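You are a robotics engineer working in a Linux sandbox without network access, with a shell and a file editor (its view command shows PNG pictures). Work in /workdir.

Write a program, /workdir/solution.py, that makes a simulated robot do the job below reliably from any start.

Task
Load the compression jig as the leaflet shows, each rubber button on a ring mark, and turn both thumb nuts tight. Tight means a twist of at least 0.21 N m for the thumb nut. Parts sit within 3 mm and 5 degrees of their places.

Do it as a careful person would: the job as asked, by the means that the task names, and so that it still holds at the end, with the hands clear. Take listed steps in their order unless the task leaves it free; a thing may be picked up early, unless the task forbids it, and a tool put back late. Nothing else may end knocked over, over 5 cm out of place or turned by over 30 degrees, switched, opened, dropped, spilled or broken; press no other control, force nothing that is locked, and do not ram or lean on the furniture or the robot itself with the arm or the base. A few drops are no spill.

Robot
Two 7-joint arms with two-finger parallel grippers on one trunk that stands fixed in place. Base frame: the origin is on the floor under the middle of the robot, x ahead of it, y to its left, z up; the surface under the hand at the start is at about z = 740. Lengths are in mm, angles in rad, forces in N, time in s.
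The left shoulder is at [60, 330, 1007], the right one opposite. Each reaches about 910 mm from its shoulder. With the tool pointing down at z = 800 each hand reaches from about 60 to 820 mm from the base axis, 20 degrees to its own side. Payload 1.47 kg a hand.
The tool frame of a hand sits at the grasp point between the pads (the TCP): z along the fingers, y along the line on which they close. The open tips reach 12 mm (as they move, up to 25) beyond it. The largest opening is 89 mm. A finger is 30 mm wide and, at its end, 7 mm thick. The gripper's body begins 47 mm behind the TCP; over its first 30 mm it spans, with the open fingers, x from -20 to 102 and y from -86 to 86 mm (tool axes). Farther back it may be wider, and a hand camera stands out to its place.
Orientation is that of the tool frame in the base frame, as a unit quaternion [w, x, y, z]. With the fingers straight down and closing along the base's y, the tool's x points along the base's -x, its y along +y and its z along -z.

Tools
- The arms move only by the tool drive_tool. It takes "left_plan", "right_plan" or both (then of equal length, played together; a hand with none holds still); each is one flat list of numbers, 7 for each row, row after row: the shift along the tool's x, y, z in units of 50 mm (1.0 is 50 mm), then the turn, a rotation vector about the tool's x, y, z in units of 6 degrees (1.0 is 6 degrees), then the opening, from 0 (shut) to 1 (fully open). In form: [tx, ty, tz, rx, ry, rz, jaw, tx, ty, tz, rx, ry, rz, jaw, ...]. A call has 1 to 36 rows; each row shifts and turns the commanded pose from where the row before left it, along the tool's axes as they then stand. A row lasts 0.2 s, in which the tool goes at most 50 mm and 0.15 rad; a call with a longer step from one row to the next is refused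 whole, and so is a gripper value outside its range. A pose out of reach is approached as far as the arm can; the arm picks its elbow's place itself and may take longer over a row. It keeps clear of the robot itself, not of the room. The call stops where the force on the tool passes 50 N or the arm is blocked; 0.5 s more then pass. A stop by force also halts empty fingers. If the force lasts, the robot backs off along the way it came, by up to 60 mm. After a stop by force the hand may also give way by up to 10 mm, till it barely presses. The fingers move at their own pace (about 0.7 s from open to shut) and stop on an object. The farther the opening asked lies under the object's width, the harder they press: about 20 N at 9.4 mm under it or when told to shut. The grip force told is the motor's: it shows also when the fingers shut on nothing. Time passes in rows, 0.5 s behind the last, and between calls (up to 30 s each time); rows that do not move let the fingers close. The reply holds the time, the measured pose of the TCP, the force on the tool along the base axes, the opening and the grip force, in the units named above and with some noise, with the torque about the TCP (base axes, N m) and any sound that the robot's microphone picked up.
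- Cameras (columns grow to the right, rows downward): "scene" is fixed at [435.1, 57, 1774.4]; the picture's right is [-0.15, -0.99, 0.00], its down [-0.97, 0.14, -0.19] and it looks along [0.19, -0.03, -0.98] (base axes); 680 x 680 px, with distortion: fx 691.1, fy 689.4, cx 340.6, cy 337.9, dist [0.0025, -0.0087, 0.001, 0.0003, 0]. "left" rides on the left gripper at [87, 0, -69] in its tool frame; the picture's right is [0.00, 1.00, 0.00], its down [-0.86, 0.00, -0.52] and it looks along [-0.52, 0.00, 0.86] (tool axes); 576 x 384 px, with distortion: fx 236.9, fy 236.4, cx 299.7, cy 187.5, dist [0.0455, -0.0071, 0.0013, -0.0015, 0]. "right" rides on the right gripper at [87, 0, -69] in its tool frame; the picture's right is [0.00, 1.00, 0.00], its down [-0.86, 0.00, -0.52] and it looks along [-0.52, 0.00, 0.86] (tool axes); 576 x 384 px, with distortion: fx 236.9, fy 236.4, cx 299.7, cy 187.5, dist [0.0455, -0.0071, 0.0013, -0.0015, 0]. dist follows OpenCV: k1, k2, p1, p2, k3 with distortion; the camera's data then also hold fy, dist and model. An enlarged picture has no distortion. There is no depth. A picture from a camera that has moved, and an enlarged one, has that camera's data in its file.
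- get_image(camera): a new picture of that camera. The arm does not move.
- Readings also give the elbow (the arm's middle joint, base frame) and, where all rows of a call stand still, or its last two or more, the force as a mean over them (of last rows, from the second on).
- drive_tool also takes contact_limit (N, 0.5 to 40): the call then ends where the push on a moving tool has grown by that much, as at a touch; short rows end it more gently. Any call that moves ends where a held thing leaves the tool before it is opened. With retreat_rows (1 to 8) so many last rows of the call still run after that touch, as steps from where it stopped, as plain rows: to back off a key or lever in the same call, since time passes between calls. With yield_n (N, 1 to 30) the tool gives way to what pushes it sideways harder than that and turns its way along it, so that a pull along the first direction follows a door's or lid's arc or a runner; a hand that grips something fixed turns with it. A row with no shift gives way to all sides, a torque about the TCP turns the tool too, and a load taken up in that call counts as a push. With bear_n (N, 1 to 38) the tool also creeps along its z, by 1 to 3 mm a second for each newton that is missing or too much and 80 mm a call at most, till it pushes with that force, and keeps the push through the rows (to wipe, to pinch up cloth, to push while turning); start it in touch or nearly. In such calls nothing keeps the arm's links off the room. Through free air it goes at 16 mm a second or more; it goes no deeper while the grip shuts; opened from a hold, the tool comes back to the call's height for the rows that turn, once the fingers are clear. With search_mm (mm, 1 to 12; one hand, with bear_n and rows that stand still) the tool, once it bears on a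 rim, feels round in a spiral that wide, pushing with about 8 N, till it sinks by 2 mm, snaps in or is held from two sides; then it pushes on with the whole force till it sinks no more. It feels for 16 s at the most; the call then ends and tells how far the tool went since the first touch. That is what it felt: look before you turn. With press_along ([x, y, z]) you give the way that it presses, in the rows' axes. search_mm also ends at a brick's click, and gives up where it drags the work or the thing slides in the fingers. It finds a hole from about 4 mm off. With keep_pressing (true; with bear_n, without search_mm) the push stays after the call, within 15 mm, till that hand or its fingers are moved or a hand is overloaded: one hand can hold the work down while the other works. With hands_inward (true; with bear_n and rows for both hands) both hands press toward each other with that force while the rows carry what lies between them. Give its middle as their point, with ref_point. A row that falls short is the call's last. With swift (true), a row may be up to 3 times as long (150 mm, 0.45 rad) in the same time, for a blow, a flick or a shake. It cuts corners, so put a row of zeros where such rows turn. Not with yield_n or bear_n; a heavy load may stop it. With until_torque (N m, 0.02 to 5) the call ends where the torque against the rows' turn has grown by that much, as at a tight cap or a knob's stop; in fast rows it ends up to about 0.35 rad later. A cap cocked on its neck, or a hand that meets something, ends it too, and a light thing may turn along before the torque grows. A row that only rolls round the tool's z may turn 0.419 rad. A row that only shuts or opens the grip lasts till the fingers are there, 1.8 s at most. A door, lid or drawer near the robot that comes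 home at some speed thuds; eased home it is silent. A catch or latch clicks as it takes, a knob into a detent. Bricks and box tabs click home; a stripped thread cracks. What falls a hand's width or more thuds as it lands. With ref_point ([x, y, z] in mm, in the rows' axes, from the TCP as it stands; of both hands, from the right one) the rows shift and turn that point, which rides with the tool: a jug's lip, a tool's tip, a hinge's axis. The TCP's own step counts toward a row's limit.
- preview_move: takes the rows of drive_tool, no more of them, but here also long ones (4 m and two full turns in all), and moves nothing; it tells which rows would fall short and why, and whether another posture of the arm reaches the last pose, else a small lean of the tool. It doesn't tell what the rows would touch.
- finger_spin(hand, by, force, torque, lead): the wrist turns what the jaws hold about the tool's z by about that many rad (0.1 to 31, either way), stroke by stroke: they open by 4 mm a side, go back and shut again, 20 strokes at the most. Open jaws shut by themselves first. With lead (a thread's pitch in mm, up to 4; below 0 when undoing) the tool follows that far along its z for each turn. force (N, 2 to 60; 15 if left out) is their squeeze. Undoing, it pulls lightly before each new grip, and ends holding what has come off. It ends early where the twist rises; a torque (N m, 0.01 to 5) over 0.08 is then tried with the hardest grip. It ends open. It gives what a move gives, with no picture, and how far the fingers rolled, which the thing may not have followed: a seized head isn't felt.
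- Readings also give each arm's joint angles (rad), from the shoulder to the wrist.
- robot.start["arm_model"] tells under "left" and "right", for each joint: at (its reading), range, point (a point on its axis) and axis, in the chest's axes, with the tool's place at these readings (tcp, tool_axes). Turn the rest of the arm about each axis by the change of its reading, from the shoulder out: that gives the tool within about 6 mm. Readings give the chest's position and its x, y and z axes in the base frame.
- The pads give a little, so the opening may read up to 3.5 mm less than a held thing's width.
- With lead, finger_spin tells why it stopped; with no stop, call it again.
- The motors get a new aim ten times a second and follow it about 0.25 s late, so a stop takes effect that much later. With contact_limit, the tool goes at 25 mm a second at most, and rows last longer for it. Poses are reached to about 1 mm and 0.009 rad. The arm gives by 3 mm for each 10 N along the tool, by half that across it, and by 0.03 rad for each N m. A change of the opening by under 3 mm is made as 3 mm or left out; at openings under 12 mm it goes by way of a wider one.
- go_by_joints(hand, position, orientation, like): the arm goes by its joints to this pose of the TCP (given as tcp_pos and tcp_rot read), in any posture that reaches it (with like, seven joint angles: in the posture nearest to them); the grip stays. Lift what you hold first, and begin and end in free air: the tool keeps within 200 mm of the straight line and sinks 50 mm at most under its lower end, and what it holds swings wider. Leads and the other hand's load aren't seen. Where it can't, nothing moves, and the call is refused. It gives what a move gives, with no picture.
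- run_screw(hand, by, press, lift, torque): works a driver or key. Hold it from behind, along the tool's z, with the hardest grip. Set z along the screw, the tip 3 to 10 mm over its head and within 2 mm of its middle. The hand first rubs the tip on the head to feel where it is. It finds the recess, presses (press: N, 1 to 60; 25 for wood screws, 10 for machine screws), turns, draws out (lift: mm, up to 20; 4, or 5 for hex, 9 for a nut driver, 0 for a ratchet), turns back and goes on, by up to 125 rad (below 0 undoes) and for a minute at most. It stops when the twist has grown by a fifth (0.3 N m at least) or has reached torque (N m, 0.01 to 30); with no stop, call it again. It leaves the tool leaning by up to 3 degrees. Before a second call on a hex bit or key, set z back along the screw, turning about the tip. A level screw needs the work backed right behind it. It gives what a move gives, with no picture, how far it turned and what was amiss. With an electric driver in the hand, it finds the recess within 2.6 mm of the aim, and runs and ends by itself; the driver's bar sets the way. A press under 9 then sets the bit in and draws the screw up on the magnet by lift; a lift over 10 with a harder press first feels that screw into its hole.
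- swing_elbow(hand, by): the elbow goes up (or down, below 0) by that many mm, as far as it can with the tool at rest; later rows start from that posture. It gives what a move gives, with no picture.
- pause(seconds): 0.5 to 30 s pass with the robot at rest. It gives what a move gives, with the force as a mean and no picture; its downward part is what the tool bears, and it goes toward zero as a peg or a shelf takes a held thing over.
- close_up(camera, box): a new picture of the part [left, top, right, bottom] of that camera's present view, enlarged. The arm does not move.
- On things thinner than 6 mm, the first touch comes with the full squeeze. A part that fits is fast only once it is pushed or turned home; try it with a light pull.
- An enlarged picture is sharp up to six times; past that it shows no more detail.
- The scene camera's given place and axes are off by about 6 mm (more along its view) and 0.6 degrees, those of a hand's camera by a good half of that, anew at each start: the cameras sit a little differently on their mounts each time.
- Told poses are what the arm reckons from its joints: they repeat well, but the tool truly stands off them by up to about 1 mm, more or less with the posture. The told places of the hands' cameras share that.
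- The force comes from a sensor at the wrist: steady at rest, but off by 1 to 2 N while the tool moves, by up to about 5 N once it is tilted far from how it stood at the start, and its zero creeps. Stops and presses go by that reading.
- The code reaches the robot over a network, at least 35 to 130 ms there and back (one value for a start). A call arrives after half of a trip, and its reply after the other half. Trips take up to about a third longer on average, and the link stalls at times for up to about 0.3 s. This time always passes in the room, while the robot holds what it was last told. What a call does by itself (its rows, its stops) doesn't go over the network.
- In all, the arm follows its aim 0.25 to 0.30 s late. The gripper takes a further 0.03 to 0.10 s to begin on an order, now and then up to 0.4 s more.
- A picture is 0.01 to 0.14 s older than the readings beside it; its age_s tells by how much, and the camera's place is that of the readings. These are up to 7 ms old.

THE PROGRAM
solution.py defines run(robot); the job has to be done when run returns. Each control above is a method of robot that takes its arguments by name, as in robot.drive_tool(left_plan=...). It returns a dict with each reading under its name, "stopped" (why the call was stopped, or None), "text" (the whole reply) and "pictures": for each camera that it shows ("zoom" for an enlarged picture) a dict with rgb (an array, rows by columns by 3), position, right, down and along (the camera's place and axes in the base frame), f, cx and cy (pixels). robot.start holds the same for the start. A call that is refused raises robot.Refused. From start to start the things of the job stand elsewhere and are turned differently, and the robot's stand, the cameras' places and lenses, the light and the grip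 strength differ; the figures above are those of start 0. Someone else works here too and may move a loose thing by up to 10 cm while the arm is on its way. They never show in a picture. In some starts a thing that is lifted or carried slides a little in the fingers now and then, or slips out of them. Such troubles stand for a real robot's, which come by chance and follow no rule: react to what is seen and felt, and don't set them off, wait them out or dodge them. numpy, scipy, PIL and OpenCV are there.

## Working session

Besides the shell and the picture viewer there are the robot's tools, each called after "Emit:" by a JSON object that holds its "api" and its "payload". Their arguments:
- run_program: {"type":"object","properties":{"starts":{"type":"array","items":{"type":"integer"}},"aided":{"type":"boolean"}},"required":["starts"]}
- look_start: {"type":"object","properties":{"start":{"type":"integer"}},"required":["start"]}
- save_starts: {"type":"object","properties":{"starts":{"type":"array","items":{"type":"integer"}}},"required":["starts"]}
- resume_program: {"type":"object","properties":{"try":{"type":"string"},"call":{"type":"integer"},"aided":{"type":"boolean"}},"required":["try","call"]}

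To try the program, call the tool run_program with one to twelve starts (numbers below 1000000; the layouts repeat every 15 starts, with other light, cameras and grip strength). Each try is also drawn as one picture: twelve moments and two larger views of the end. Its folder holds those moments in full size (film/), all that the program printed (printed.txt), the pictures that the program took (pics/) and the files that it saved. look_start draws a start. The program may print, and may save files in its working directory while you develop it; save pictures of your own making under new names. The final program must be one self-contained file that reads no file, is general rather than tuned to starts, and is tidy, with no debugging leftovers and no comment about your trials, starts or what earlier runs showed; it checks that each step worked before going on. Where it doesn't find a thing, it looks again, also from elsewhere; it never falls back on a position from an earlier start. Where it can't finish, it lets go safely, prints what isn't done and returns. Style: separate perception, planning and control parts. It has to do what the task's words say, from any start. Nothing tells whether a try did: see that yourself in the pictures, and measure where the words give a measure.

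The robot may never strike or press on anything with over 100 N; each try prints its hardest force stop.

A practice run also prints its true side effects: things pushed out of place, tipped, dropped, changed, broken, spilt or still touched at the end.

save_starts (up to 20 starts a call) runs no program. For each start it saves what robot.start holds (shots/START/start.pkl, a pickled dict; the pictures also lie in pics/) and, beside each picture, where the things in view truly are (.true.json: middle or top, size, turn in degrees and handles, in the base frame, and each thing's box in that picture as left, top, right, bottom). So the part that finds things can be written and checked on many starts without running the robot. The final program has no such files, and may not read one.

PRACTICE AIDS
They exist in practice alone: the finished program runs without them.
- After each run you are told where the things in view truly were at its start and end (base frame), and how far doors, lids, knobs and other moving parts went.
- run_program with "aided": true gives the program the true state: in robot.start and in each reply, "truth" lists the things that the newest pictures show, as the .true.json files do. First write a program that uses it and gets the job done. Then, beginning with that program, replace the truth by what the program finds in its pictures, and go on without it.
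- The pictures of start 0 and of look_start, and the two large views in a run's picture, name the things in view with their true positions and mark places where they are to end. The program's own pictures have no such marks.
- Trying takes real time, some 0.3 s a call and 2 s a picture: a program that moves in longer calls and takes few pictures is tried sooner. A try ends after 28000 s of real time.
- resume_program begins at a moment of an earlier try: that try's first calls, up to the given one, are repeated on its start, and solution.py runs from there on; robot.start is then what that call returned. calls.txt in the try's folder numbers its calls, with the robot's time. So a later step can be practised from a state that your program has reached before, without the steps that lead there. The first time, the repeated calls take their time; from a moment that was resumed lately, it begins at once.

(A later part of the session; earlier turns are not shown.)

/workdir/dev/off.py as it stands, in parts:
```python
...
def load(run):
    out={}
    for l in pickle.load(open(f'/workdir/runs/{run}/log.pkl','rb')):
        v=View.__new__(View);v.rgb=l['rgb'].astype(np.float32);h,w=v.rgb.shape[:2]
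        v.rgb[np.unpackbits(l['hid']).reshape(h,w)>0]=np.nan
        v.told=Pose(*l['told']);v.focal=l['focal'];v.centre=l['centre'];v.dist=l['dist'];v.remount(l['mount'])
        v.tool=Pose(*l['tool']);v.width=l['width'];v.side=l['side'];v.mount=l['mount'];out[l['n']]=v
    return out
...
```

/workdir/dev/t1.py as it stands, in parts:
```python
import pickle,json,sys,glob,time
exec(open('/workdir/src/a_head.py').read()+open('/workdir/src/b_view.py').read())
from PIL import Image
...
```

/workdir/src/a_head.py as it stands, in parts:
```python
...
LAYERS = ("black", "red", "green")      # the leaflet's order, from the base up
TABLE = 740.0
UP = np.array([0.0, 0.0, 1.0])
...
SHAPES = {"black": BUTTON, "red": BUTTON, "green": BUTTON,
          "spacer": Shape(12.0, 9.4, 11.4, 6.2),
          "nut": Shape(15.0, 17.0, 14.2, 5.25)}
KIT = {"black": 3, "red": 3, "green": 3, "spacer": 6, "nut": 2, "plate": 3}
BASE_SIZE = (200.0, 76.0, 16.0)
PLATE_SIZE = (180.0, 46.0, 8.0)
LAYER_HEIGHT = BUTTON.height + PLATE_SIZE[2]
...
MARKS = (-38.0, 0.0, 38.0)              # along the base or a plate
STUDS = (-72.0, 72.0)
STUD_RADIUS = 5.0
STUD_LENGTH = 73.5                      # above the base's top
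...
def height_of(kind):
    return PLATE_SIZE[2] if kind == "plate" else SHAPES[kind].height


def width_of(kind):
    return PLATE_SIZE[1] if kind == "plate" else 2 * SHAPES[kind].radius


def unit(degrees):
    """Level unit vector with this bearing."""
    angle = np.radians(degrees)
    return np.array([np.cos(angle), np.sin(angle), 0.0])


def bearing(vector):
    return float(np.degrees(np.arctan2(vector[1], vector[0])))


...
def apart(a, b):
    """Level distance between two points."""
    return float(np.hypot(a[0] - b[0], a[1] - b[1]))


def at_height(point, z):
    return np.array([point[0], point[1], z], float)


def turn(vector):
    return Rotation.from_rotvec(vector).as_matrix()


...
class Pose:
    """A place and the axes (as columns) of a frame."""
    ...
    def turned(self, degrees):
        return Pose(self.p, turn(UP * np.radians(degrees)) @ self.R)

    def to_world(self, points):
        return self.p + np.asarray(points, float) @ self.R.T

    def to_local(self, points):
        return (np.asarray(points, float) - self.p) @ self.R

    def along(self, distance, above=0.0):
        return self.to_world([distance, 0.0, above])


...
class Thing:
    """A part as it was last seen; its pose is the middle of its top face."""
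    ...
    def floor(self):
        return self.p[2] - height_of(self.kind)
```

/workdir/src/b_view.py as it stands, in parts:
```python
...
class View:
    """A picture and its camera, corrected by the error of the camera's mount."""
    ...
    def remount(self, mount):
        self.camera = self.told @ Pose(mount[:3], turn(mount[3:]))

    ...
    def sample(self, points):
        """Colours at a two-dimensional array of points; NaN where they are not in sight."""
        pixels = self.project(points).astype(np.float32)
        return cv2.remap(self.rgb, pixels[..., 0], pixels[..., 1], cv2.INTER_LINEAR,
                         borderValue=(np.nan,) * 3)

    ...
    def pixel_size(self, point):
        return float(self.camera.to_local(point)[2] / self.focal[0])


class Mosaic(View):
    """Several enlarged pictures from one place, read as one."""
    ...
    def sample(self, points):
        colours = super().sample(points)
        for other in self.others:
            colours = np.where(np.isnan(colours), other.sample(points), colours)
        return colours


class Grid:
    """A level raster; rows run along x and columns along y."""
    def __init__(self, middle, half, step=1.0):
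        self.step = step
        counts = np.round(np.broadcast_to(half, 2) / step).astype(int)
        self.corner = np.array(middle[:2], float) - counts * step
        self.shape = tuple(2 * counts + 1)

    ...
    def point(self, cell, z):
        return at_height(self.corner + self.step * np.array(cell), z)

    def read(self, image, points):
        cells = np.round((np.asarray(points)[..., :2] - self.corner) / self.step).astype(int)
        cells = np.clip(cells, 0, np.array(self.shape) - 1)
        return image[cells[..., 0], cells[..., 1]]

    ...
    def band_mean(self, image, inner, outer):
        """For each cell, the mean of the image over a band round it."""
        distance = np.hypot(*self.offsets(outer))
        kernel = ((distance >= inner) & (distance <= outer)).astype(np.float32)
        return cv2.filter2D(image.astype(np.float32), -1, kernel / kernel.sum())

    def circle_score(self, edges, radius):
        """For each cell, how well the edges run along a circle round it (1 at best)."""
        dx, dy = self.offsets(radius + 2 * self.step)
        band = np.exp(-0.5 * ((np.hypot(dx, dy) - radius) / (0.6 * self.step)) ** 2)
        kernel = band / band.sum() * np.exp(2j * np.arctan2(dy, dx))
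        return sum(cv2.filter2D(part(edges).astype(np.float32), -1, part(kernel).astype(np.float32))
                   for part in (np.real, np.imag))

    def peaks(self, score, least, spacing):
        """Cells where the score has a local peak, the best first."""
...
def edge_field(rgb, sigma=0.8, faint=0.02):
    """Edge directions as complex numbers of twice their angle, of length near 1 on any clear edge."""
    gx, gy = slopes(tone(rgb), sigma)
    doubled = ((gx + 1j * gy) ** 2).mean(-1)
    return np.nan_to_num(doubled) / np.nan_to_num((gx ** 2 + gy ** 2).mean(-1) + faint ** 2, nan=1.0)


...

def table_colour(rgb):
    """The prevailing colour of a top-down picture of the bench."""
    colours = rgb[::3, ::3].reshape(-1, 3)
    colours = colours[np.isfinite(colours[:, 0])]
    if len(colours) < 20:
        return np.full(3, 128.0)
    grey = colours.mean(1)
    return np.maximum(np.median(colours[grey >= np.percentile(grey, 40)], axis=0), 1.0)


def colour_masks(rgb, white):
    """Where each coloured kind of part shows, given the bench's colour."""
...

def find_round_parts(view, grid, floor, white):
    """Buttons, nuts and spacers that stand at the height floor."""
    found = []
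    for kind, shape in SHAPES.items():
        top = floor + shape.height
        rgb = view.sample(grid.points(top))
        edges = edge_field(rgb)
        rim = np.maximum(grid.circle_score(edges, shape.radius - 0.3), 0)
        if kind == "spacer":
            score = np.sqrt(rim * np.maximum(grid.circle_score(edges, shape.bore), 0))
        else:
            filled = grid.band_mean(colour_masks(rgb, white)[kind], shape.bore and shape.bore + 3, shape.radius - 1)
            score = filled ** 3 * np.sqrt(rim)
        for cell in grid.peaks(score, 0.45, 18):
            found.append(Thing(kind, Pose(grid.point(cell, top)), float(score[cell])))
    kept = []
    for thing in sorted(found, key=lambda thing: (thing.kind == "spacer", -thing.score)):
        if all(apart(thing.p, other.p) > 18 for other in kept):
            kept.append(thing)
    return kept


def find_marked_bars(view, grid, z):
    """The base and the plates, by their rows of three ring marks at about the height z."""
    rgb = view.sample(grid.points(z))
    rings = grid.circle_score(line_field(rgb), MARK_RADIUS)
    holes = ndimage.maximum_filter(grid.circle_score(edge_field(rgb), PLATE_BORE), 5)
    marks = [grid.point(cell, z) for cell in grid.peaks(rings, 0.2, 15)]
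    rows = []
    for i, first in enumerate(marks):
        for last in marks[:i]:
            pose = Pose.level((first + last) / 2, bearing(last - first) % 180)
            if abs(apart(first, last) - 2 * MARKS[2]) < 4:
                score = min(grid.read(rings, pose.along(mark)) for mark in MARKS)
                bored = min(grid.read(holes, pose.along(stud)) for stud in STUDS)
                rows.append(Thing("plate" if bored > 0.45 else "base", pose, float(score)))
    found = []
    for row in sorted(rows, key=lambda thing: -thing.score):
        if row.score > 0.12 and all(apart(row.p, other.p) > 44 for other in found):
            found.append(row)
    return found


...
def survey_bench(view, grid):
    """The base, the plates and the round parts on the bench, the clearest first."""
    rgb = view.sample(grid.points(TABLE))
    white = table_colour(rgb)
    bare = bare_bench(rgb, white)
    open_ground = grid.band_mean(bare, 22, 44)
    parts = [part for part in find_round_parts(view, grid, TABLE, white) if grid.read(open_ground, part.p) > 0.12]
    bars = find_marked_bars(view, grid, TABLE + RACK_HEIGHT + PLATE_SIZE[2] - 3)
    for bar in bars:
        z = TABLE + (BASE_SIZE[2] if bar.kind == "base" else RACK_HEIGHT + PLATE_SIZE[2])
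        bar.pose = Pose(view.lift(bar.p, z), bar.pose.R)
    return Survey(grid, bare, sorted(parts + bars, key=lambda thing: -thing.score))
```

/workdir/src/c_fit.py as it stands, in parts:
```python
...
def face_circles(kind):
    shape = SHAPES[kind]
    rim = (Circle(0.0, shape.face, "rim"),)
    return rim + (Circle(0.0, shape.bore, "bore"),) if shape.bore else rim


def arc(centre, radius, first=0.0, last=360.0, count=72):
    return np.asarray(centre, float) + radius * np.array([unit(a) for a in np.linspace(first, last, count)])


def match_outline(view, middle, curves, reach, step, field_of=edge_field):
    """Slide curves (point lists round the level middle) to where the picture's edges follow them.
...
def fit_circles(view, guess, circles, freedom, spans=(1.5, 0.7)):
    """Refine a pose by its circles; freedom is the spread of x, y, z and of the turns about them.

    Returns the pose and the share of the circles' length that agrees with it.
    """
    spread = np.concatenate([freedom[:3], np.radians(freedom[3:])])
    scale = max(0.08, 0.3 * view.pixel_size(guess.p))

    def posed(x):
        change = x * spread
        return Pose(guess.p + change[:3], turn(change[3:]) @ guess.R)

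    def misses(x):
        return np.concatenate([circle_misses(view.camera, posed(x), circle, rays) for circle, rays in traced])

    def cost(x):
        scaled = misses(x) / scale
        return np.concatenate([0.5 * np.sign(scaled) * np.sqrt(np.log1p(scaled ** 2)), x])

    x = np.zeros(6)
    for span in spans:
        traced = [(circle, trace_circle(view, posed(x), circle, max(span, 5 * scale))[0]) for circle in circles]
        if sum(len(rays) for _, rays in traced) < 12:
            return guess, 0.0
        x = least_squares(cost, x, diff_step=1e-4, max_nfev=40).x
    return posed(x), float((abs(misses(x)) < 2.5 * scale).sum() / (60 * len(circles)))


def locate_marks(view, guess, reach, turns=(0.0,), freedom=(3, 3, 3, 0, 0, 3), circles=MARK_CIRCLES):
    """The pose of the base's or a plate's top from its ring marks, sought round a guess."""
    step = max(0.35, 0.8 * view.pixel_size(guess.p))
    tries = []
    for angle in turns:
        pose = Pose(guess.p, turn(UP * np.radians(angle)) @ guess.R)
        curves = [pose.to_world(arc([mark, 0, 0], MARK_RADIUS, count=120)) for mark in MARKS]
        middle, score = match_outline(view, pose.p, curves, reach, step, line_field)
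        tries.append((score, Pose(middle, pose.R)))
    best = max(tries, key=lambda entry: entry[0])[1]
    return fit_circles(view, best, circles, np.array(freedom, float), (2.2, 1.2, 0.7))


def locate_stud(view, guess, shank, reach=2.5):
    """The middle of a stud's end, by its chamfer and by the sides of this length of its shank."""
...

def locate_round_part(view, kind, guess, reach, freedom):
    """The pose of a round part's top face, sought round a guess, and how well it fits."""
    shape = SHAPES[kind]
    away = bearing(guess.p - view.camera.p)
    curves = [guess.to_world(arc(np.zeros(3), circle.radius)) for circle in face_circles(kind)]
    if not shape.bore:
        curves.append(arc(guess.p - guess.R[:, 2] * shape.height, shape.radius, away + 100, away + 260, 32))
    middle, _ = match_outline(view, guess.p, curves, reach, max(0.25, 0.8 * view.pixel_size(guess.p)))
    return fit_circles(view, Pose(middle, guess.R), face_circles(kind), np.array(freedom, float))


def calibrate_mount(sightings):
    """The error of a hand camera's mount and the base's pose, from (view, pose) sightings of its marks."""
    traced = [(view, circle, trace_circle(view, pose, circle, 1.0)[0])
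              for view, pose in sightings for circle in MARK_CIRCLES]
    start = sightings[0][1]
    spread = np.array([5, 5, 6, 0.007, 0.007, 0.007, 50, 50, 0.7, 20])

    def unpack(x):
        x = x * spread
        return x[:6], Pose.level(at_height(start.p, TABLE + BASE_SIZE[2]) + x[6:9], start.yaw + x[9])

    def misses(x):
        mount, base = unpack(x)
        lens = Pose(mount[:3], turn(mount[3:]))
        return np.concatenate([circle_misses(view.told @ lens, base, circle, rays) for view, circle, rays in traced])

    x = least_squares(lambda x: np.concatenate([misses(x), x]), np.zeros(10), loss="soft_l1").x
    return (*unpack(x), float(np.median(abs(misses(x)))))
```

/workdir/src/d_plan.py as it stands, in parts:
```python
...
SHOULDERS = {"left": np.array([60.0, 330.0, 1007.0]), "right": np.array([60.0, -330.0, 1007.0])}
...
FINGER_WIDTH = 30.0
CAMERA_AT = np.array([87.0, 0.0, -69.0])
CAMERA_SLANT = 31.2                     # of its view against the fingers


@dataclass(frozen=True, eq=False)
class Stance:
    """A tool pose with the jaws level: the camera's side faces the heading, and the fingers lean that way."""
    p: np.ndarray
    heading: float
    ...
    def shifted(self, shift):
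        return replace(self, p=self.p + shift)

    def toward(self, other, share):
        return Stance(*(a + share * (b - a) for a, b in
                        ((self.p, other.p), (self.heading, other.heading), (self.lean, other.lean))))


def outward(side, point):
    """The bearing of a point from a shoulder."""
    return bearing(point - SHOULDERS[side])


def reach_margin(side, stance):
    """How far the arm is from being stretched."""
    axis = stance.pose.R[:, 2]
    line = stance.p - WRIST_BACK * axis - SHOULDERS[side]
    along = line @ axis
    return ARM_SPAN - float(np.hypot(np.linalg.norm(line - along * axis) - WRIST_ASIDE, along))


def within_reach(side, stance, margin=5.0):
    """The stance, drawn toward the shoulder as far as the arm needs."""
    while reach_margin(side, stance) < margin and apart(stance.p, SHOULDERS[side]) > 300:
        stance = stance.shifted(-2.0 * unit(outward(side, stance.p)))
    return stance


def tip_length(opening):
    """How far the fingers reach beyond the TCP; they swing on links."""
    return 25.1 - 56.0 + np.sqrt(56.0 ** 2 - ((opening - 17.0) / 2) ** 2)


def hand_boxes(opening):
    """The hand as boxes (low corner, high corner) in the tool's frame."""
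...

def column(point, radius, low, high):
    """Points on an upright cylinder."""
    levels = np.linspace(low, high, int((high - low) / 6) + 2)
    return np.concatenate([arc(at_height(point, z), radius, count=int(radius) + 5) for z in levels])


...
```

View /workdir/pics/a.png

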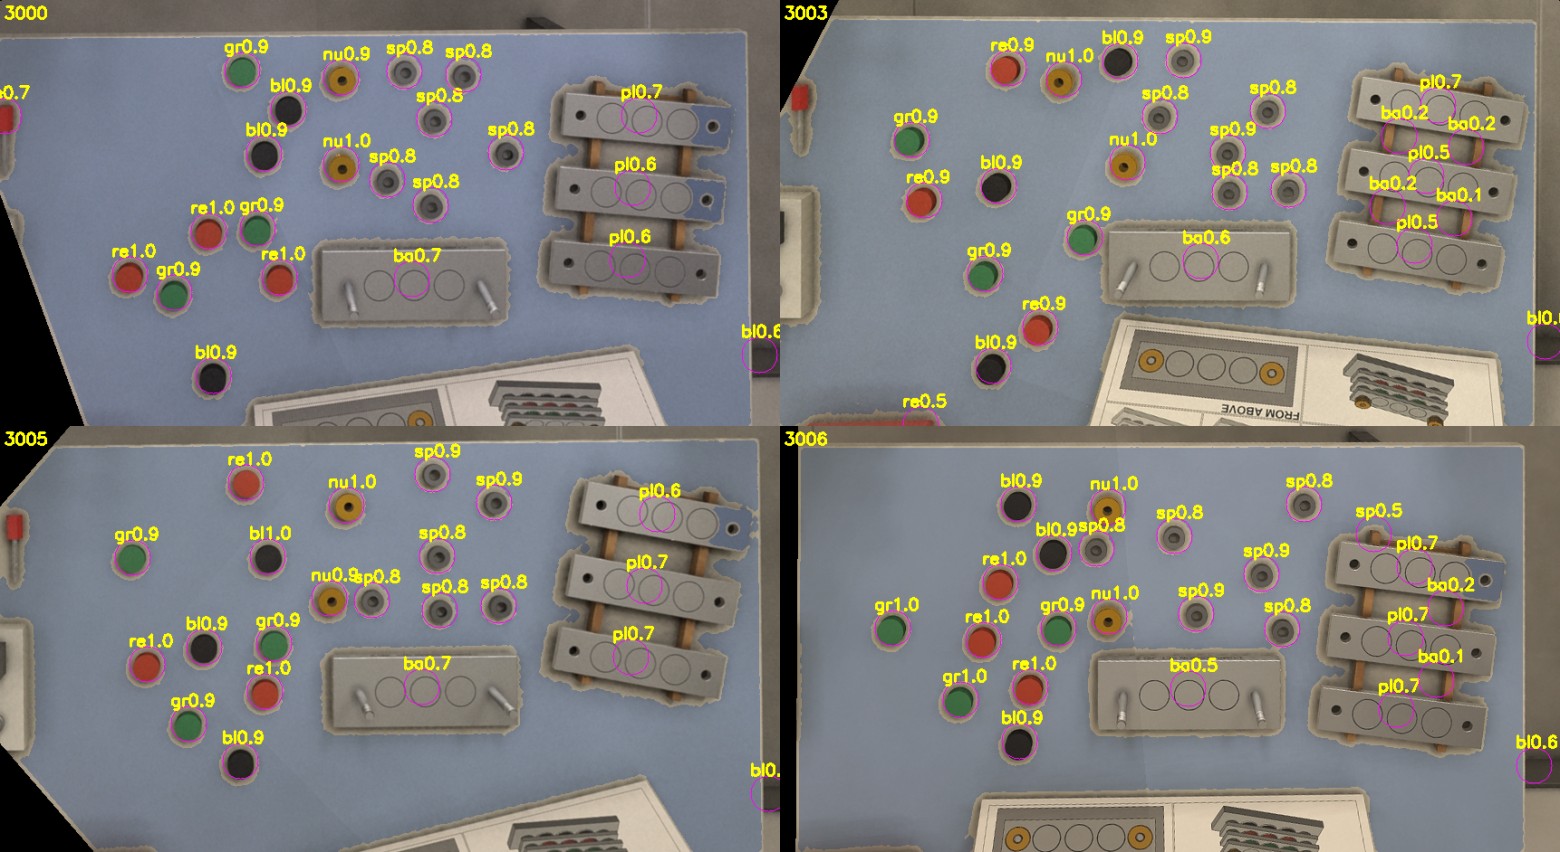

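```bash
cd /workdir; python - <<'E'
p='src/b_view.py';s=open(p).read()
a=s.index('def find_round_parts');b=s.index('def find_marked_bars')
s=s[:a]+'''def find_kind(view, grid, kind, floor, white, strictness=1.0):
    """Round parts of one kind that stand at the height floor, the clearest first."""
    shape = SHAPES[kind]
    top = floor + shape.height
    rgb = view.sample(grid.points(top))
    edges = edge_field(rgb)
    rim = np.maximum(grid.circle_score(edges, shape.radius - 0.3), 0)
    if kind == "spacer":
        score, least = np.sqrt(rim * np.maximum(grid.circle_score(edges, shape.bore), 0)), 0.6
    else:
        filled = grid.band_mean(colour_masks(rgb, white)[kind], shape.bore and shape.bore + 3, shape.radius - 1)
        score, least = filled ** 3 * np.sqrt(rim), 0.73
    return [Thing(kind, Pose(grid.point(cell, top)), float(score[cell]))
            for cell in grid.peaks(score, least * strictness, 18)]


def find_round_parts(view, grid, floor, white, strictness=1.0):
    """Buttons, nuts and spacers that stand at the height floor."""
    found = []
    for kind in sorted(SHAPES, key=lambda kind: kind == "spacer"):
        found += [thing for thing in find_kind(view, grid, kind, floor, white, strictness)
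                  if all(apart(thing.p, other.p) > 18 for other in found)]
    return found


'''+s[b:]
s=s.replace('''def table_colour(rgb):
    """The prevailing colour of a top-down picture of the bench."""
    colours = rgb[::3, ::3].reshape(-1, 3)''','''def bench_colour(view, middle, half=170.0):
    """The prevailing colour of the bench round a place."""
    colours = view.sample(Grid(middle, half, 4.0).points(TABLE)).reshape(-1, 3)''')
s=s.replace("white = table_colour(rgb)","white = bench_colour(view, grid.middle, grid.half)")
s=s.replace('''        self.step = step
''','''        self.middle, self.half, self.step = middle, half, step
''')
s=s.replace("row.score > 0.12","row.score > 0.2")
open(p,'w').write(s)

p='src/c_fit.py';s=open(p).read()
s=s.replace('''freedom is the spread of x, y, z and of the turns about them.''','''freedom is the spread along its x, y, z and of the turns about them.''')
s=s.replace('''        return Pose(guess.p + change[:3], turn(change[3:]) @ guess.R)''','''        return guess @ Pose(change[:3], turn(change[3:]))''')
s=s.replace('''        pose = Pose(guess.p, turn(UP * np.radians(angle)) @ guess.R)
''','''        pose = guess.turned(angle)
''')
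a=s.index('def locate_round_part');b=s.index('def calibrate_mount')
s=s[:a]+'''def locate_studs(view, guess, reach):
    """The base's pose from the ends of both studs, and how clearly the fainter one shows."""
    ends, scores = zip(*(locate_stud(view, guess.along(stud, STUD_LENGTH), 20, reach) for stud in STUDS))
    span = ends[1] - ends[0]
    if abs(np.linalg.norm(span) - np.ptp(STUDS)) > 5:
        return guess, 0.0
    return Pose.level(at_height(np.mean(ends, axis=0), guess.p[2]), bearing(span)), min(scores)


def locate_round_part(view, kind, guess, reach, freedom):
    """The pose of a round part's top face, sought round a guess, and how clearly its outline shows."""
    shape = SHAPES[kind]
    away = bearing(guess.p - view.camera.p)
    curves = [guess.to_world(arc(np.zeros(3), circle.radius)) for circle in face_circles(kind)]
    if not shape.bore:
        curves.append(arc(guess.p - guess.R[:, 2] * shape.height, shape.radius, away + 100, away + 260, 32))
    middle, score = match_outline(view, guess.p, curves, reach, max(0.25, 0.8 * view.pixel_size(guess.p)))
    return fit_circles(view, Pose(middle, guess.R), face_circles(kind), np.array(freedom, float))[0], score


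def spacer_score(view, top):
    """How clearly a spacer shows that sits on a stud with its top's middle here."""
    shape = SHAPES["spacer"]
    return match_outline(view, top, [arc(top, shape.radius - 0.2)], 3.0, 0.8 * view.pixel_size(top))[1]


'''+s[b:]
open(p,'w').write(s)

p='src/d_plan.py';s=open(p).read()
a=s.index('def column(')
s=s[:a]+'''def held_boxes(held):
    """A held thing as boxes in the tool's frame."""
    half = width_of(held.kind) / 2
    cuts = np.linspace(-0.5, 0.5, 5) * PLATE_SIZE[0] if held.kind == "plate" else (-half, half)
    pieces = [held.pose.to_world([(x, y, z) for x in ends for y in (-half, half) for z in (0, -height_of(held.kind))])
              for ends in zip(cuts, cuts[1:])]
    return np.array([(corners.min(0), corners.max(0)) for corners in pieces])


def column(point, radius, low, high):
    """Points on an upright cylinder."""
    levels = np.linspace(high, low, int((high - low) / 6) + 2)
    return np.concatenate([arc(at_height(point, z), radius, count=int(radius) + 5) for z in levels])


def slab(pose, size):
    """Points on the top and the sides of a box whose top's middle has this pose."""
    x, y = (np.linspace(-side / 2, side / 2, int(side / 7) + 2) for side in size[:2])
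    top = np.array([(a, b, 0.0) for a in x for b in y])
    rim = top[(abs(top[:, 0]) == x[-1]) | (abs(top[:, 1]) == y[-1])]
    return pose.to_world(np.concatenate([top] + [rim - UP * z for z in np.arange(7.0, size[2], 7.0)]))


def outside_slab(pose, size, points):
    """Level distance of points from a box's outline; zero inside."""
    return np.linalg.norm(np.maximum(abs(pose.to_local(points)[..., :2]) - np.array(size[:2]) / 2, 0), axis=-1)


def outside_thing(thing, points):
    if thing.kind == "plate":
        return outside_slab(thing.pose, PLATE_SIZE, points)
    return np.linalg.norm((points - thing.p)[..., :2], axis=-1) - SHAPES[thing.kind].radius


def thing_points(thing):
    if thing.kind == "plate":
        return slab(thing.pose, (*PLATE_SIZE[:2], min(thing.p[2] - TABLE, 22.0)))
    return column(thing.p, SHAPES[thing.kind].radius, thing.floor + 4, thing.p[2])


def clearance(stance, boxes, points):
    """The least distance from the points to boxes in the tool's frame; below zero inside them."""
    local = stance.pose.to_local(points).astype(np.float32)
    low, high = boxes.astype(np.float32).transpose(1, 0, 2)
    local = local[((local > low.min(0) - 20) & (local < high.max(0) + 20)).all(1), None]
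    if not len(local):
        return 20.0
    beyond = np.maximum(low - local, local - high)
    squares = (np.maximum(beyond, 0) ** 2).sum(-1).min()
    return float(min(np.sqrt(squares), 20.0) if squares > 0 else beyond.max(-1).min())


def near(points, place, radius):
    return points[np.hypot(*(points[:, :2] - place[:2]).T) < radius]


@dataclass(frozen=True)
class Slot:
    """A part's place in the jig; level counts the plates under it."""
    kind: str
    level: int
    along: float = 0.0


def spacer_slots(level):
    return [Slot("spacer", level, stud) for stud in STUDS]


def button_slots(level):
    return [Slot(LAYERS[level], level, mark) for mark in MARKS]


NUT_SLOTS = {"right": Slot("nut", len(LAYERS), STUDS[0]), "left": Slot("nut", len(LAYERS), STUDS[1])}


class Bench:
    """What is known of the bench: the jig, what is in it, and what lies about."""

    def __init__(self):
        self.jig = None                 # the base's top; its x axis runs from the right stud to the left
        self.filled = set()
        self.loose = []
        self.survey = None
        self.foreign = np.zeros((0, 3))
        self.mishaps = []               # (place, heading) of grips that failed

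    @property
    def level(self):
        return sum(slot.kind == "plate" for slot in self.filled)

    def deck(self, level):
        return self.jig.shifted(UP * level * LAYER_HEIGHT)

    def seat(self, slot):
        """A part as it sits in its slot."""
        height = LAYER_HEIGHT if slot.kind == "plate" else height_of(slot.kind)
        return Thing(slot.kind, Pose(self.deck(slot.level).along(slot.along, height), self.jig.R))

    def stud_end(self, along):
        return self.jig.along(along, STUD_LENGTH)

    def wanting(self, kind):
        """How many parts of a kind are not in the jig yet."""
        return KIT[kind] - sum(slot.kind == kind for slot in self.filled)

    def points(self, without=None):
        """Points on all that a hand has to keep clear of."""
        parts = [self.foreign] + [thing_points(thing) for thing in self.loose if thing is not without]
        if self.jig is not None:
            parts.append(slab(self.jig, BASE_SIZE))
            parts += [column(end, STUD_RADIUS, self.jig.p[2], end[2]) for end in map(self.stud_end, STUDS)]
            parts += [thing_points(self.seat(slot)) for slot in self.filled]
        return np.concatenate(parts)

    def adopt(self, survey):
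        """Take the loose parts from a survey; what else stands on the bench is taken to be tall."""
        self.survey = survey
        clear_of_jig = [thing for thing in survey.things if outside_slab(self.jig, BASE_SIZE, thing.p) > 5]
        self.loose = [thing for kind in KIT
                      for thing in [thing for thing in clear_of_jig if thing.kind == kind][:self.wanting(kind)]]
        if len(self.foreign):
            return
        ground = survey.grid.points(TABLE)
        unknown = np.maximum.accumulate(survey.bare, axis=0) & ~survey.bare
        unknown &= outside_slab(self.jig, BASE_SIZE, ground) > 22
        for thing in self.loose:
            unknown &= outside_thing(thing, ground) > (40 if thing.kind == "plate" else 14)
        depth = ndimage.distance_transform_edt(ndimage.binary_opening(unknown, iterations=8)) * survey.grid.step
        ground[..., 2] += np.minimum(1.7 * depth + 10, 140)
        self.foreign = ground[::7, ::7][depth[::7, ::7] > 4]


def grasp_stance(thing, heading, lean):
    """Where the tool holds a part, with its finger tips just clear of what the part stands on."""
    axes = Stance(np.zeros(3), heading, lean).pose.R
    if thing.kind == "plate":
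        aside, depth = 0.0, PLATE_SIZE[2] + 1.0
    else:
        aside = min(7.0, 0.35 * lean)
        spare = 4.0 if thing.kind == "nut" else 1.6
        depth = height_of(thing.kind) - spare - (FINGER_WIDTH / 2 - aside) * np.sin(np.radians(lean))
    tip = thing.p - UP * depth + aside * axes[:, 0]
    return Stance(tip - tip_length(width_of(thing.kind)) * axes[:, 2], heading, lean)


def carrying(held, top, heading):
    """The stance in which a held thing is level, with its top's middle at top."""
    normal = held.pose.R[:, 2]
    stance = Stance(np.zeros(3), heading, float(np.degrees(np.arctan2(normal[0], -normal[2]))))
    return stance.shifted(top - (stance.pose @ held.pose).p)


def camera_stance(side, target, heading, lean, distance, slant=CAMERA_SLANT - 8.0):
    """A stance from which the hand's camera sees the target, clear of the fingers."""
    axes = Stance(np.zeros(3), heading, lean).pose.R
    sight = np.array([-np.sin(np.radians(slant)), 0.0, np.cos(np.radians(slant))])
    return within_reach(side, Stance(target - axes @ (CAMERA_AT + distance * sight), heading, lean), 10.0)


def route(side, start, goal, boxes, points):
    """Stances from start to goal, as low as the things under way allow."""
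    count = int(max(apart(start.p, goal.p) / 14, abs(goal.heading - start.heading) / 4,
                    abs(goal.lean - start.lean) / 4)) + 2
    way = [start.toward(goal, share) for share in np.linspace(0, 1, count)]

    def raised(stance, z):
        return within_reach(side, replace(stance, p=at_height(stance.p, z)))

    heights = np.full(count, max(min(start.p[2], goal.p[2]), TABLE + 55))
    for k, stance in enumerate(way):
        while heights[k] < TABLE + 260 and clearance(raised(stance, heights[k]), boxes, points) < 14:
            heights[k] += 8
    heights = ndimage.maximum_filter1d(heights, 5, mode="nearest")
    heights[0], heights[-1] = max(heights[0], start.p[2]), max(heights[-1], goal.p[2])
    heights = (heights - 14.0 * abs(np.arange(count)[:, None] - np.arange(count))).max(1)
    heights = np.minimum(np.maximum.accumulate(heights), np.maximum.accumulate(heights[::-1])[::-1])
    return [raised(stance, z) for stance, z in zip(way, heights)] + [goal]


@dataclass(frozen=True)
class Grip:
    heading: float
    room: float                         # between the hand and other things
    merit: float


@dataclass(frozen=True, eq=False)
class Move:
    """One hand takes a thing and puts it at a goal; the lean stays, so the thing stays level."""
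    side: str
    lean: float
    thing: Thing
    goal: Thing
    take: Grip
    put: Grip

    @property
    def room(self):
        return min(self.take.room, self.put.room)

    @property
    def merit(self):
        return 2 * min(self.take.merit, self.put.merit) + self.take.merit + self.put.merit - 0.03 * self.lean


def best_grip(side, lean, thing, points, rise, mishaps):
    """The best heading for a hand that comes down on a thing from rise above it; None if it can't reach."""
    boxes = hand_boxes(width_of(thing.kind) + 2 * JAW_PLAY)
    ahead = outward(side, thing.p)
    best = None
    for heading in thing.pose.yaw + np.arange(-360, 361, 180 if thing.kind == "plate" else 10):
        if abs(heading - ahead) > WRIST_TURN:
            continue
        stance = grasp_stance(thing, heading, lean)
        sweep = [stance.shifted(UP * z) for z in np.linspace(0, rise, int(rise / 28) + 2)]
        margin = min(reach_margin(side, sweep[0]), reach_margin(side, sweep[-1]))
        if margin < LEAST_MARGIN:
            continue
        failed = sum(apart(place, thing.p) < 12 and abs(heading - tried) < 25 for place, tried in mishaps)
        merit = 0.06 * min(margin, 30) - 0.008 * abs(heading - ahead) - 3.0 * failed
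        if best is None or merit + AMPLE_ROOM > best.merit:
            room = min(clearance(stance, boxes, points) for stance in sweep)
            if best is None or merit + min(room, AMPLE_ROOM) > best.merit:
                best = Grip(float(heading), room, merit + min(room, AMPLE_ROOM))
    return best


def plan_move(bench, thing, goals, leans=LEANS):
    """The best way to bring a thing to one of the goals, or None."""
    points = bench.points(without=thing)

    def gripper_of(target):
        around = near(points[points[:, 2] > target.floor + 1], target.p, 170)
        over_jig = outside_slab(bench.jig, BASE_SIZE, target.p) == 0
        rise = bench.stud_end(0)[2] + 6 - target.floor if over_jig else 26.0
        return lambda side, lean: best_grip(side, lean, target, around, rise, bench.mishaps)

    taker, putters = gripper_of(thing), [gripper_of(goal) for goal in goals]
    moves = []
    for side in SHOULDERS:
        for lean in leans:
            take = taker(side, lean)
            puts = [putter(side, lean) for putter in putters] if take else []
            moves += [Move(side, lean, thing, goal, take, put) for goal, put in zip(goals, puts) if put]
    return max(moves, key=lambda move: move.merit, default=None)


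def plan_filling(bench, slot):
    """A move that brings a part straight to a slot, or None."""
    seat = bench.seat(slot)
    parts = [thing for thing in bench.loose if thing.kind == slot.kind]
    if slot.kind in LAYERS:             # the slots that are hardest to reach come first, so they get the choice
        parts.sort(key=lambda thing: (thing.floor < TABLE + 5, -apart(thing.p, SHOULDERS["right"])))
    else:
        parts.sort(key=lambda thing: apart(thing.p, seat.p))
    moves = []
    for thing in parts:
        move = plan_move(bench, thing, [seat], (0.0,) if slot.kind == "nut" else LEANS)
        if move and move.room > FAIR_ROOM:
            return move
        moves += [move] if move and move.room > LEAST_ROOM else []
    return max(moves, key=lambda move: move.room, default=None)


def free_spots(bench, thing, side, lane=()):
    """Open places near a thing where it can stand, out of the jig's lane and in a hand's upright reach."""
    survey = bench.survey
    ground = survey.grid.points(TABLE)
    covered = np.min([outside_thing(other, ground) for other in bench.loose if other.kind != "plate"], axis=0) < 10
    open_ground = ndimage.distance_transform_edt(np.pad(survey.bare | covered, 1))[1:-1, 1:-1] * survey.grid.step
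    spots, room = ground[::8, ::8].reshape(-1, 3), open_ground[::8, ::8].ravel() - 4
    for other in bench.loose:
        room = np.minimum(room, outside_thing(other, spots)) if other is not thing else room
    for pose in (bench.jig, *lane):
        room = np.minimum(room, outside_slab(pose, BASE_SIZE, spots) - 8)
    span = np.linalg.norm((spots - SHOULDERS[side])[:, :2], axis=1)
    way = np.linalg.norm((spots - thing.p)[:, :2], axis=1)
    merit = np.where((room > 26) & (span < 690) & (span > 430) & (way > 25), np.minimum(room, 44) - 0.06 * way, -np.inf)
    chosen = []
    for k in np.argsort(-merit)[:150]:
        if np.isfinite(merit[k]) and len(chosen) < 2 and all(apart(spots[k], other.p) > 50 for other in chosen):
            chosen.append(Thing(thing.kind, Pose(spots[k] + UP * height_of(thing.kind))))
    return chosen


def plan_aside(bench, things, side_of, lane=()):
    """A move that sets one of the things down on open ground, or None."""
    moves = []
    for thing in things:
        move = plan_move(bench, thing, free_spots(bench, thing, side_of(thing), lane))
        if move and move.room > FAIR_ROOM:
            return move
        moves += [move] if move and move.room > LEAST_ROOM else []
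    return max(moves, key=lambda move: move.room, default=None)


def nut_margin(jig):
    """How well each hand reaches upright over its stud with a nut."""
    rise = STUD_LENGTH + height_of("nut") + 16
    return min(reach_margin(side, Stance(jig.along(slot.along, rise), 0.0, 0.0)) for side, slot in NUT_SLOTS.items())


def plan_drag(bench):
    """The shortest shift of the jig that brings both studs into upright reach."""
    plates = [thing_points(thing) for thing in bench.loose if thing.kind == "plate"]
    plates = np.concatenate(plates + [bench.foreign])
    for distance in np.arange(0.0, 200.0):
        shifts = [distance * unit(way) for way in range(150, 211, 3)]
        shifts = [shift for shift in shifts if nut_margin(bench.jig.shifted(shift)) >= NUT_MARGIN]
        if shifts:
            return max(shifts, key=lambda shift: nut_margin(bench.jig.shifted(shift))
                       + min(outside_slab(bench.jig.shifted(shift), BASE_SIZE, plates).min(initial=12), 12))
    return np.zeros(3)


def lane_of(jig, shift):
    return [jig.shifted(share * shift) for share in np.linspace(0, 1, 5)]


def in_lane(bench, lane):
    return [thing for thing in bench.loose if thing.kind != "plate"
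            and min(outside_slab(pose, BASE_SIZE, thing.p) for pose in lane[1:]) < SHAPES[thing.kind].radius + 9]


def stud_stance(bench, side):
    """Where a hand holds its stud, low down, to draw the jig along."""
    heading = outward(side, bench.jig.p) + (-10.0 if side == "left" else 10.0)
    axes = Stance(np.zeros(3), heading, 22.0).pose.R
    tip = bench.jig.along(NUT_SLOTS[side].along, 38.0) + 4 * axes[:, 0]
    return Stance(tip - tip_length(2 * STUD_RADIUS) * axes[:, 2], heading, 22.0)


'''
s=s.replace('''CAMERA_SLANT = 31.2                     # of its view against the fingers
''','''CAMERA_SLANT = 31.2                     # of its view against the fingers
WRIST_TURN = 120.0                      # either way from straight outward
LEANS = tuple(np.arange(0.0, 33.0, 4.0))
JAW_PLAY = 5.0                          # between an open finger and the part
LEAST_MARGIN, NUT_MARGIN = 5.0, 8.0     # of the arm's reach
LEAST_ROOM, FAIR_ROOM, AMPLE_ROOM = 1.5, 4.0, 8.0
''')
open(p,'w').write(s)
E
cat > dev/t3.py <<'E'
exec(open('/workdir/dev/off.py').read())
def desc(m): return '%s %s(%d,%d)>(%d,%d) l%d h%d/%d r%.1f/%.1f'%(m.side[0],m.thing.kind,*m.thing.p[:2],*m.goal.p[:2],m.lean,m.take.heading,m.put.heading,m.take.room,m.put.room)
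for i in map(int,sys.argv[2:]):
    t=time.time()
    try: v=Mosaic(pickle.load(open(f'/workdir/runs/013_start{3000+i}/scene.pkl','rb')),np.zeros(6))
    except FileNotFoundError: v=View(pickle.load(open(f'/workdir/shots/{i}/start.pkl','rb'))['pictures']['scene'])
    g=Grid((700,-45),(235,430));S=survey_bench(v,g)
    b=[x for x in S.things if x.kind=='base'][0];m=np.zeros(6);m[:3]=v.told.R.T@(np.array([758,-15,756])-b.p)
    v=Mosaic(pickle.load(open(f'/workdir/runs/013_start{3000+i}/scene.pkl','rb')),m) if i<8 else (v.remount(m) or v)
    S=survey_bench(v,g);B=Bench();B.jig=Pose.level([758,-15,756],90);B.adopt(S)
    out=[];n=0
    def do(m,slot=None,tag=''):
        B.loose.remove(m.thing)
        if slot: B.filled.add(slot)
        else: B.loose.append(m.goal)
        if sys.argv[1]=='v' or m.room<4 or tag=='STAGE': out.append(tag+' '+desc(m))
    def fill(slot):
        for k in range(3):
            m=plan_filling(B,slot)
            if m: return do(m,slot)
            side='left' if slot.kind in('nut','spacer') and slot.along>0 else 'right'
            m=slot.kind!='plate' and plan_aside(B,[x for x in B.loose if x.kind==slot.kind],lambda t:side)
            if not m: break
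            do(m,None,'STAGE')
        out.append('FAIL %s %s'%(slot,[x.p for x in B.loose if x.kind==slot.kind]));B.filled.add(slot)
    for s in spacer_slots(0): fill(s)
    sh=plan_drag(B);lane=lane_of(B.jig,sh)
    while in_lane(B,lane):
        m=plan_aside(B,in_lane(B,lane),lambda t:'left' if t.kind=='nut' or t.p[1]>0 else 'right',lane);n+=1
        if not m: out.append('LANE FAIL');break
        do(m,None,'lane')
    B.jig=B.jig.shifted(sh)
    for L in range(3):
        for s in spacer_slots(L)+button_slots(L)+[Slot('plate',L)]:
            if s not in B.filled: fill(s)
    for s in('left','right'): fill(NUT_SLOTS[s])
    print(i,len(B.foreign),'shift',sh,np.linalg.norm(sh),'lane',n,'t%.0f'%(time.time()-t));print('   '+'\n   '.join(out))
E
python dev/t3.py v 4
```

```text
4 872 shift [-38.28  14.69   0.  ] 41.0 lane 1 t7
    r spacer(682,-55)>(758,-87) l28 h20/19 r10.3/9.5
    r spacer(674,46)>(758,57) l28 h30/29 r11.0/9.5
   lane r spacer(689,-6)>(545,-51) l4 h20/30 r8.1/18.9
    l black(666,-240)>(719,-38) l32 h-40/-70 r20.0/9.3
    r black(794,-345)>(719,0) l16 h0/69 r20.0/9.8
    r black(593,-193)>(719,37) l28 h10/79 r20.0/8.3
    l plate(679,231)>(719,0) l28 h-82/-90 r14.4/8.1
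    r spacer(635,-2)>(719,-72) l8 h30/19 r19.7/12.1
    l spacer(592,63)>(719,71) l8 h-30/-20 r20.0/12.1
    r red(769,-183)>(719,-38) l12 h10/69 r20.0/8.1
    r red(642,-187)>(719,0) l16 h10/69 r20.0/9.8
    r red(565,-268)>(719,37) l28 h10/79 r20.0/10.7
    l plate(757,241)>(719,0) l28 h-82/-90 r20.0/17.9
    r spacer(545,-51)>(719,-72) l8 h30/19 r18.7/12.1
    l spacer(541,12)>(719,71) l8 h-30/-20 r20.0/12.1
    r green(769,-255)>(719,-38) l12 h10/69 r20.0/9.1
    r green(700,-169)>(719,0) l16 h10/69 r10.3/9.8
    r green(718,-366)>(719,37) l28 h0/79 r20.0/10.7
    r plate(600,221)>(719,0) l32 h97/89 r20.0/20.0
    l nut(581,-110)>(719,71) l0 h-40/-20 r20.0/15.1
    r nut(652,-105)>(719,-72) l0 h0/19 r12.5/15.1
```

```bash
cd /workdir; python - <<'E'
p='src/d_plan.py';s=open(p).read()
s=s.replace("self.put.merit - 0.03 * self.lean","self.put.merit - 0.004 * self.lean ** 2")
s=s.replace("0.06 * min(margin, 30)","0.06 * min(margin, 22)")
s=s.replace('''    ahead = outward(side, thing.p)
    best = None
''','''    ahead = outward(side, thing.p)
    if abs(thing.p[1] - SHOULDERS[side][1]) > CROSS_REACH:
        return None
    best = None
''')
s=s.replace('''LEANS = ''','''CROSS_REACH = 520.0                     # sideways from the shoulder
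LEANS = ''',1)
open(p,'w').write(s)
E
(python dev/t3.py q 0 1 2 3 4 5 6 7 > /tmp/a.txt 2>&1 &  python dev/t3.py q 8 9 10 11 12 13 14 > /tmp/b.txt 2>&1; wait); cat /tmp/a.txt /tmp/b.txt | grep -v '^ *$'
```

```text
0 1034 shift [-38.28  14.69   0.  ] 41.0 lane 0 t6
1 288 shift [-38.28  14.69   0.  ] 41.0 lane 1 t6
2 818 shift [-38.28  14.69   0.  ] 41.0 lane 1 t6
3 982 shift [-38.28  14.69   0.  ] 41.0 lane 0 t6
4 872 shift [-38.28  14.69   0.  ] 41.0 lane 1 t6
    r black(794,-345)>(719,-38) l4 h0/79 r20.0/2.9
5 512 shift [-38.28  14.69   0.  ] 41.0 lane 1 t6
6 553 shift [-38.28  14.69   0.  ] 41.0 lane 1 t6
   FAIL Slot(kind='plate', level=2, along=0.0) [array([781.18, 215.79, 762.  ])]
7 631 shift [-38.28  14.69   0.  ] 41.0 lane 0 t6
8 327 shift [-38.28  14.69   0.  ] 41.0 lane 0 t5
9 1165 shift [-38.28  14.69   0.  ] 41.0 lane 0 t6
10 879 shift [-38.28  14.69   0.  ] 41.0 lane 0 t6
   STAGE r nut(655,-99)>(617,-35) l4 h20/30 r9.9/20.0
   FAIL Slot(kind='nut', level=3, along=-72.0) []
11 679 shift [-38.28  14.69   0.  ] 41.0 lane 2 t7
12 1055 shift [-38.28  14.69   0.  ] 41.0 lane 0 t6
13 1354 shift [-38.28  14.69   0.  ] 41.0 lane 0 t6
   FAIL Slot(kind='nut', level=3, along=-72.0) []
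14 1033 shift [-38.28  14.69   0.  ] 41.0 lane 0 t5
```

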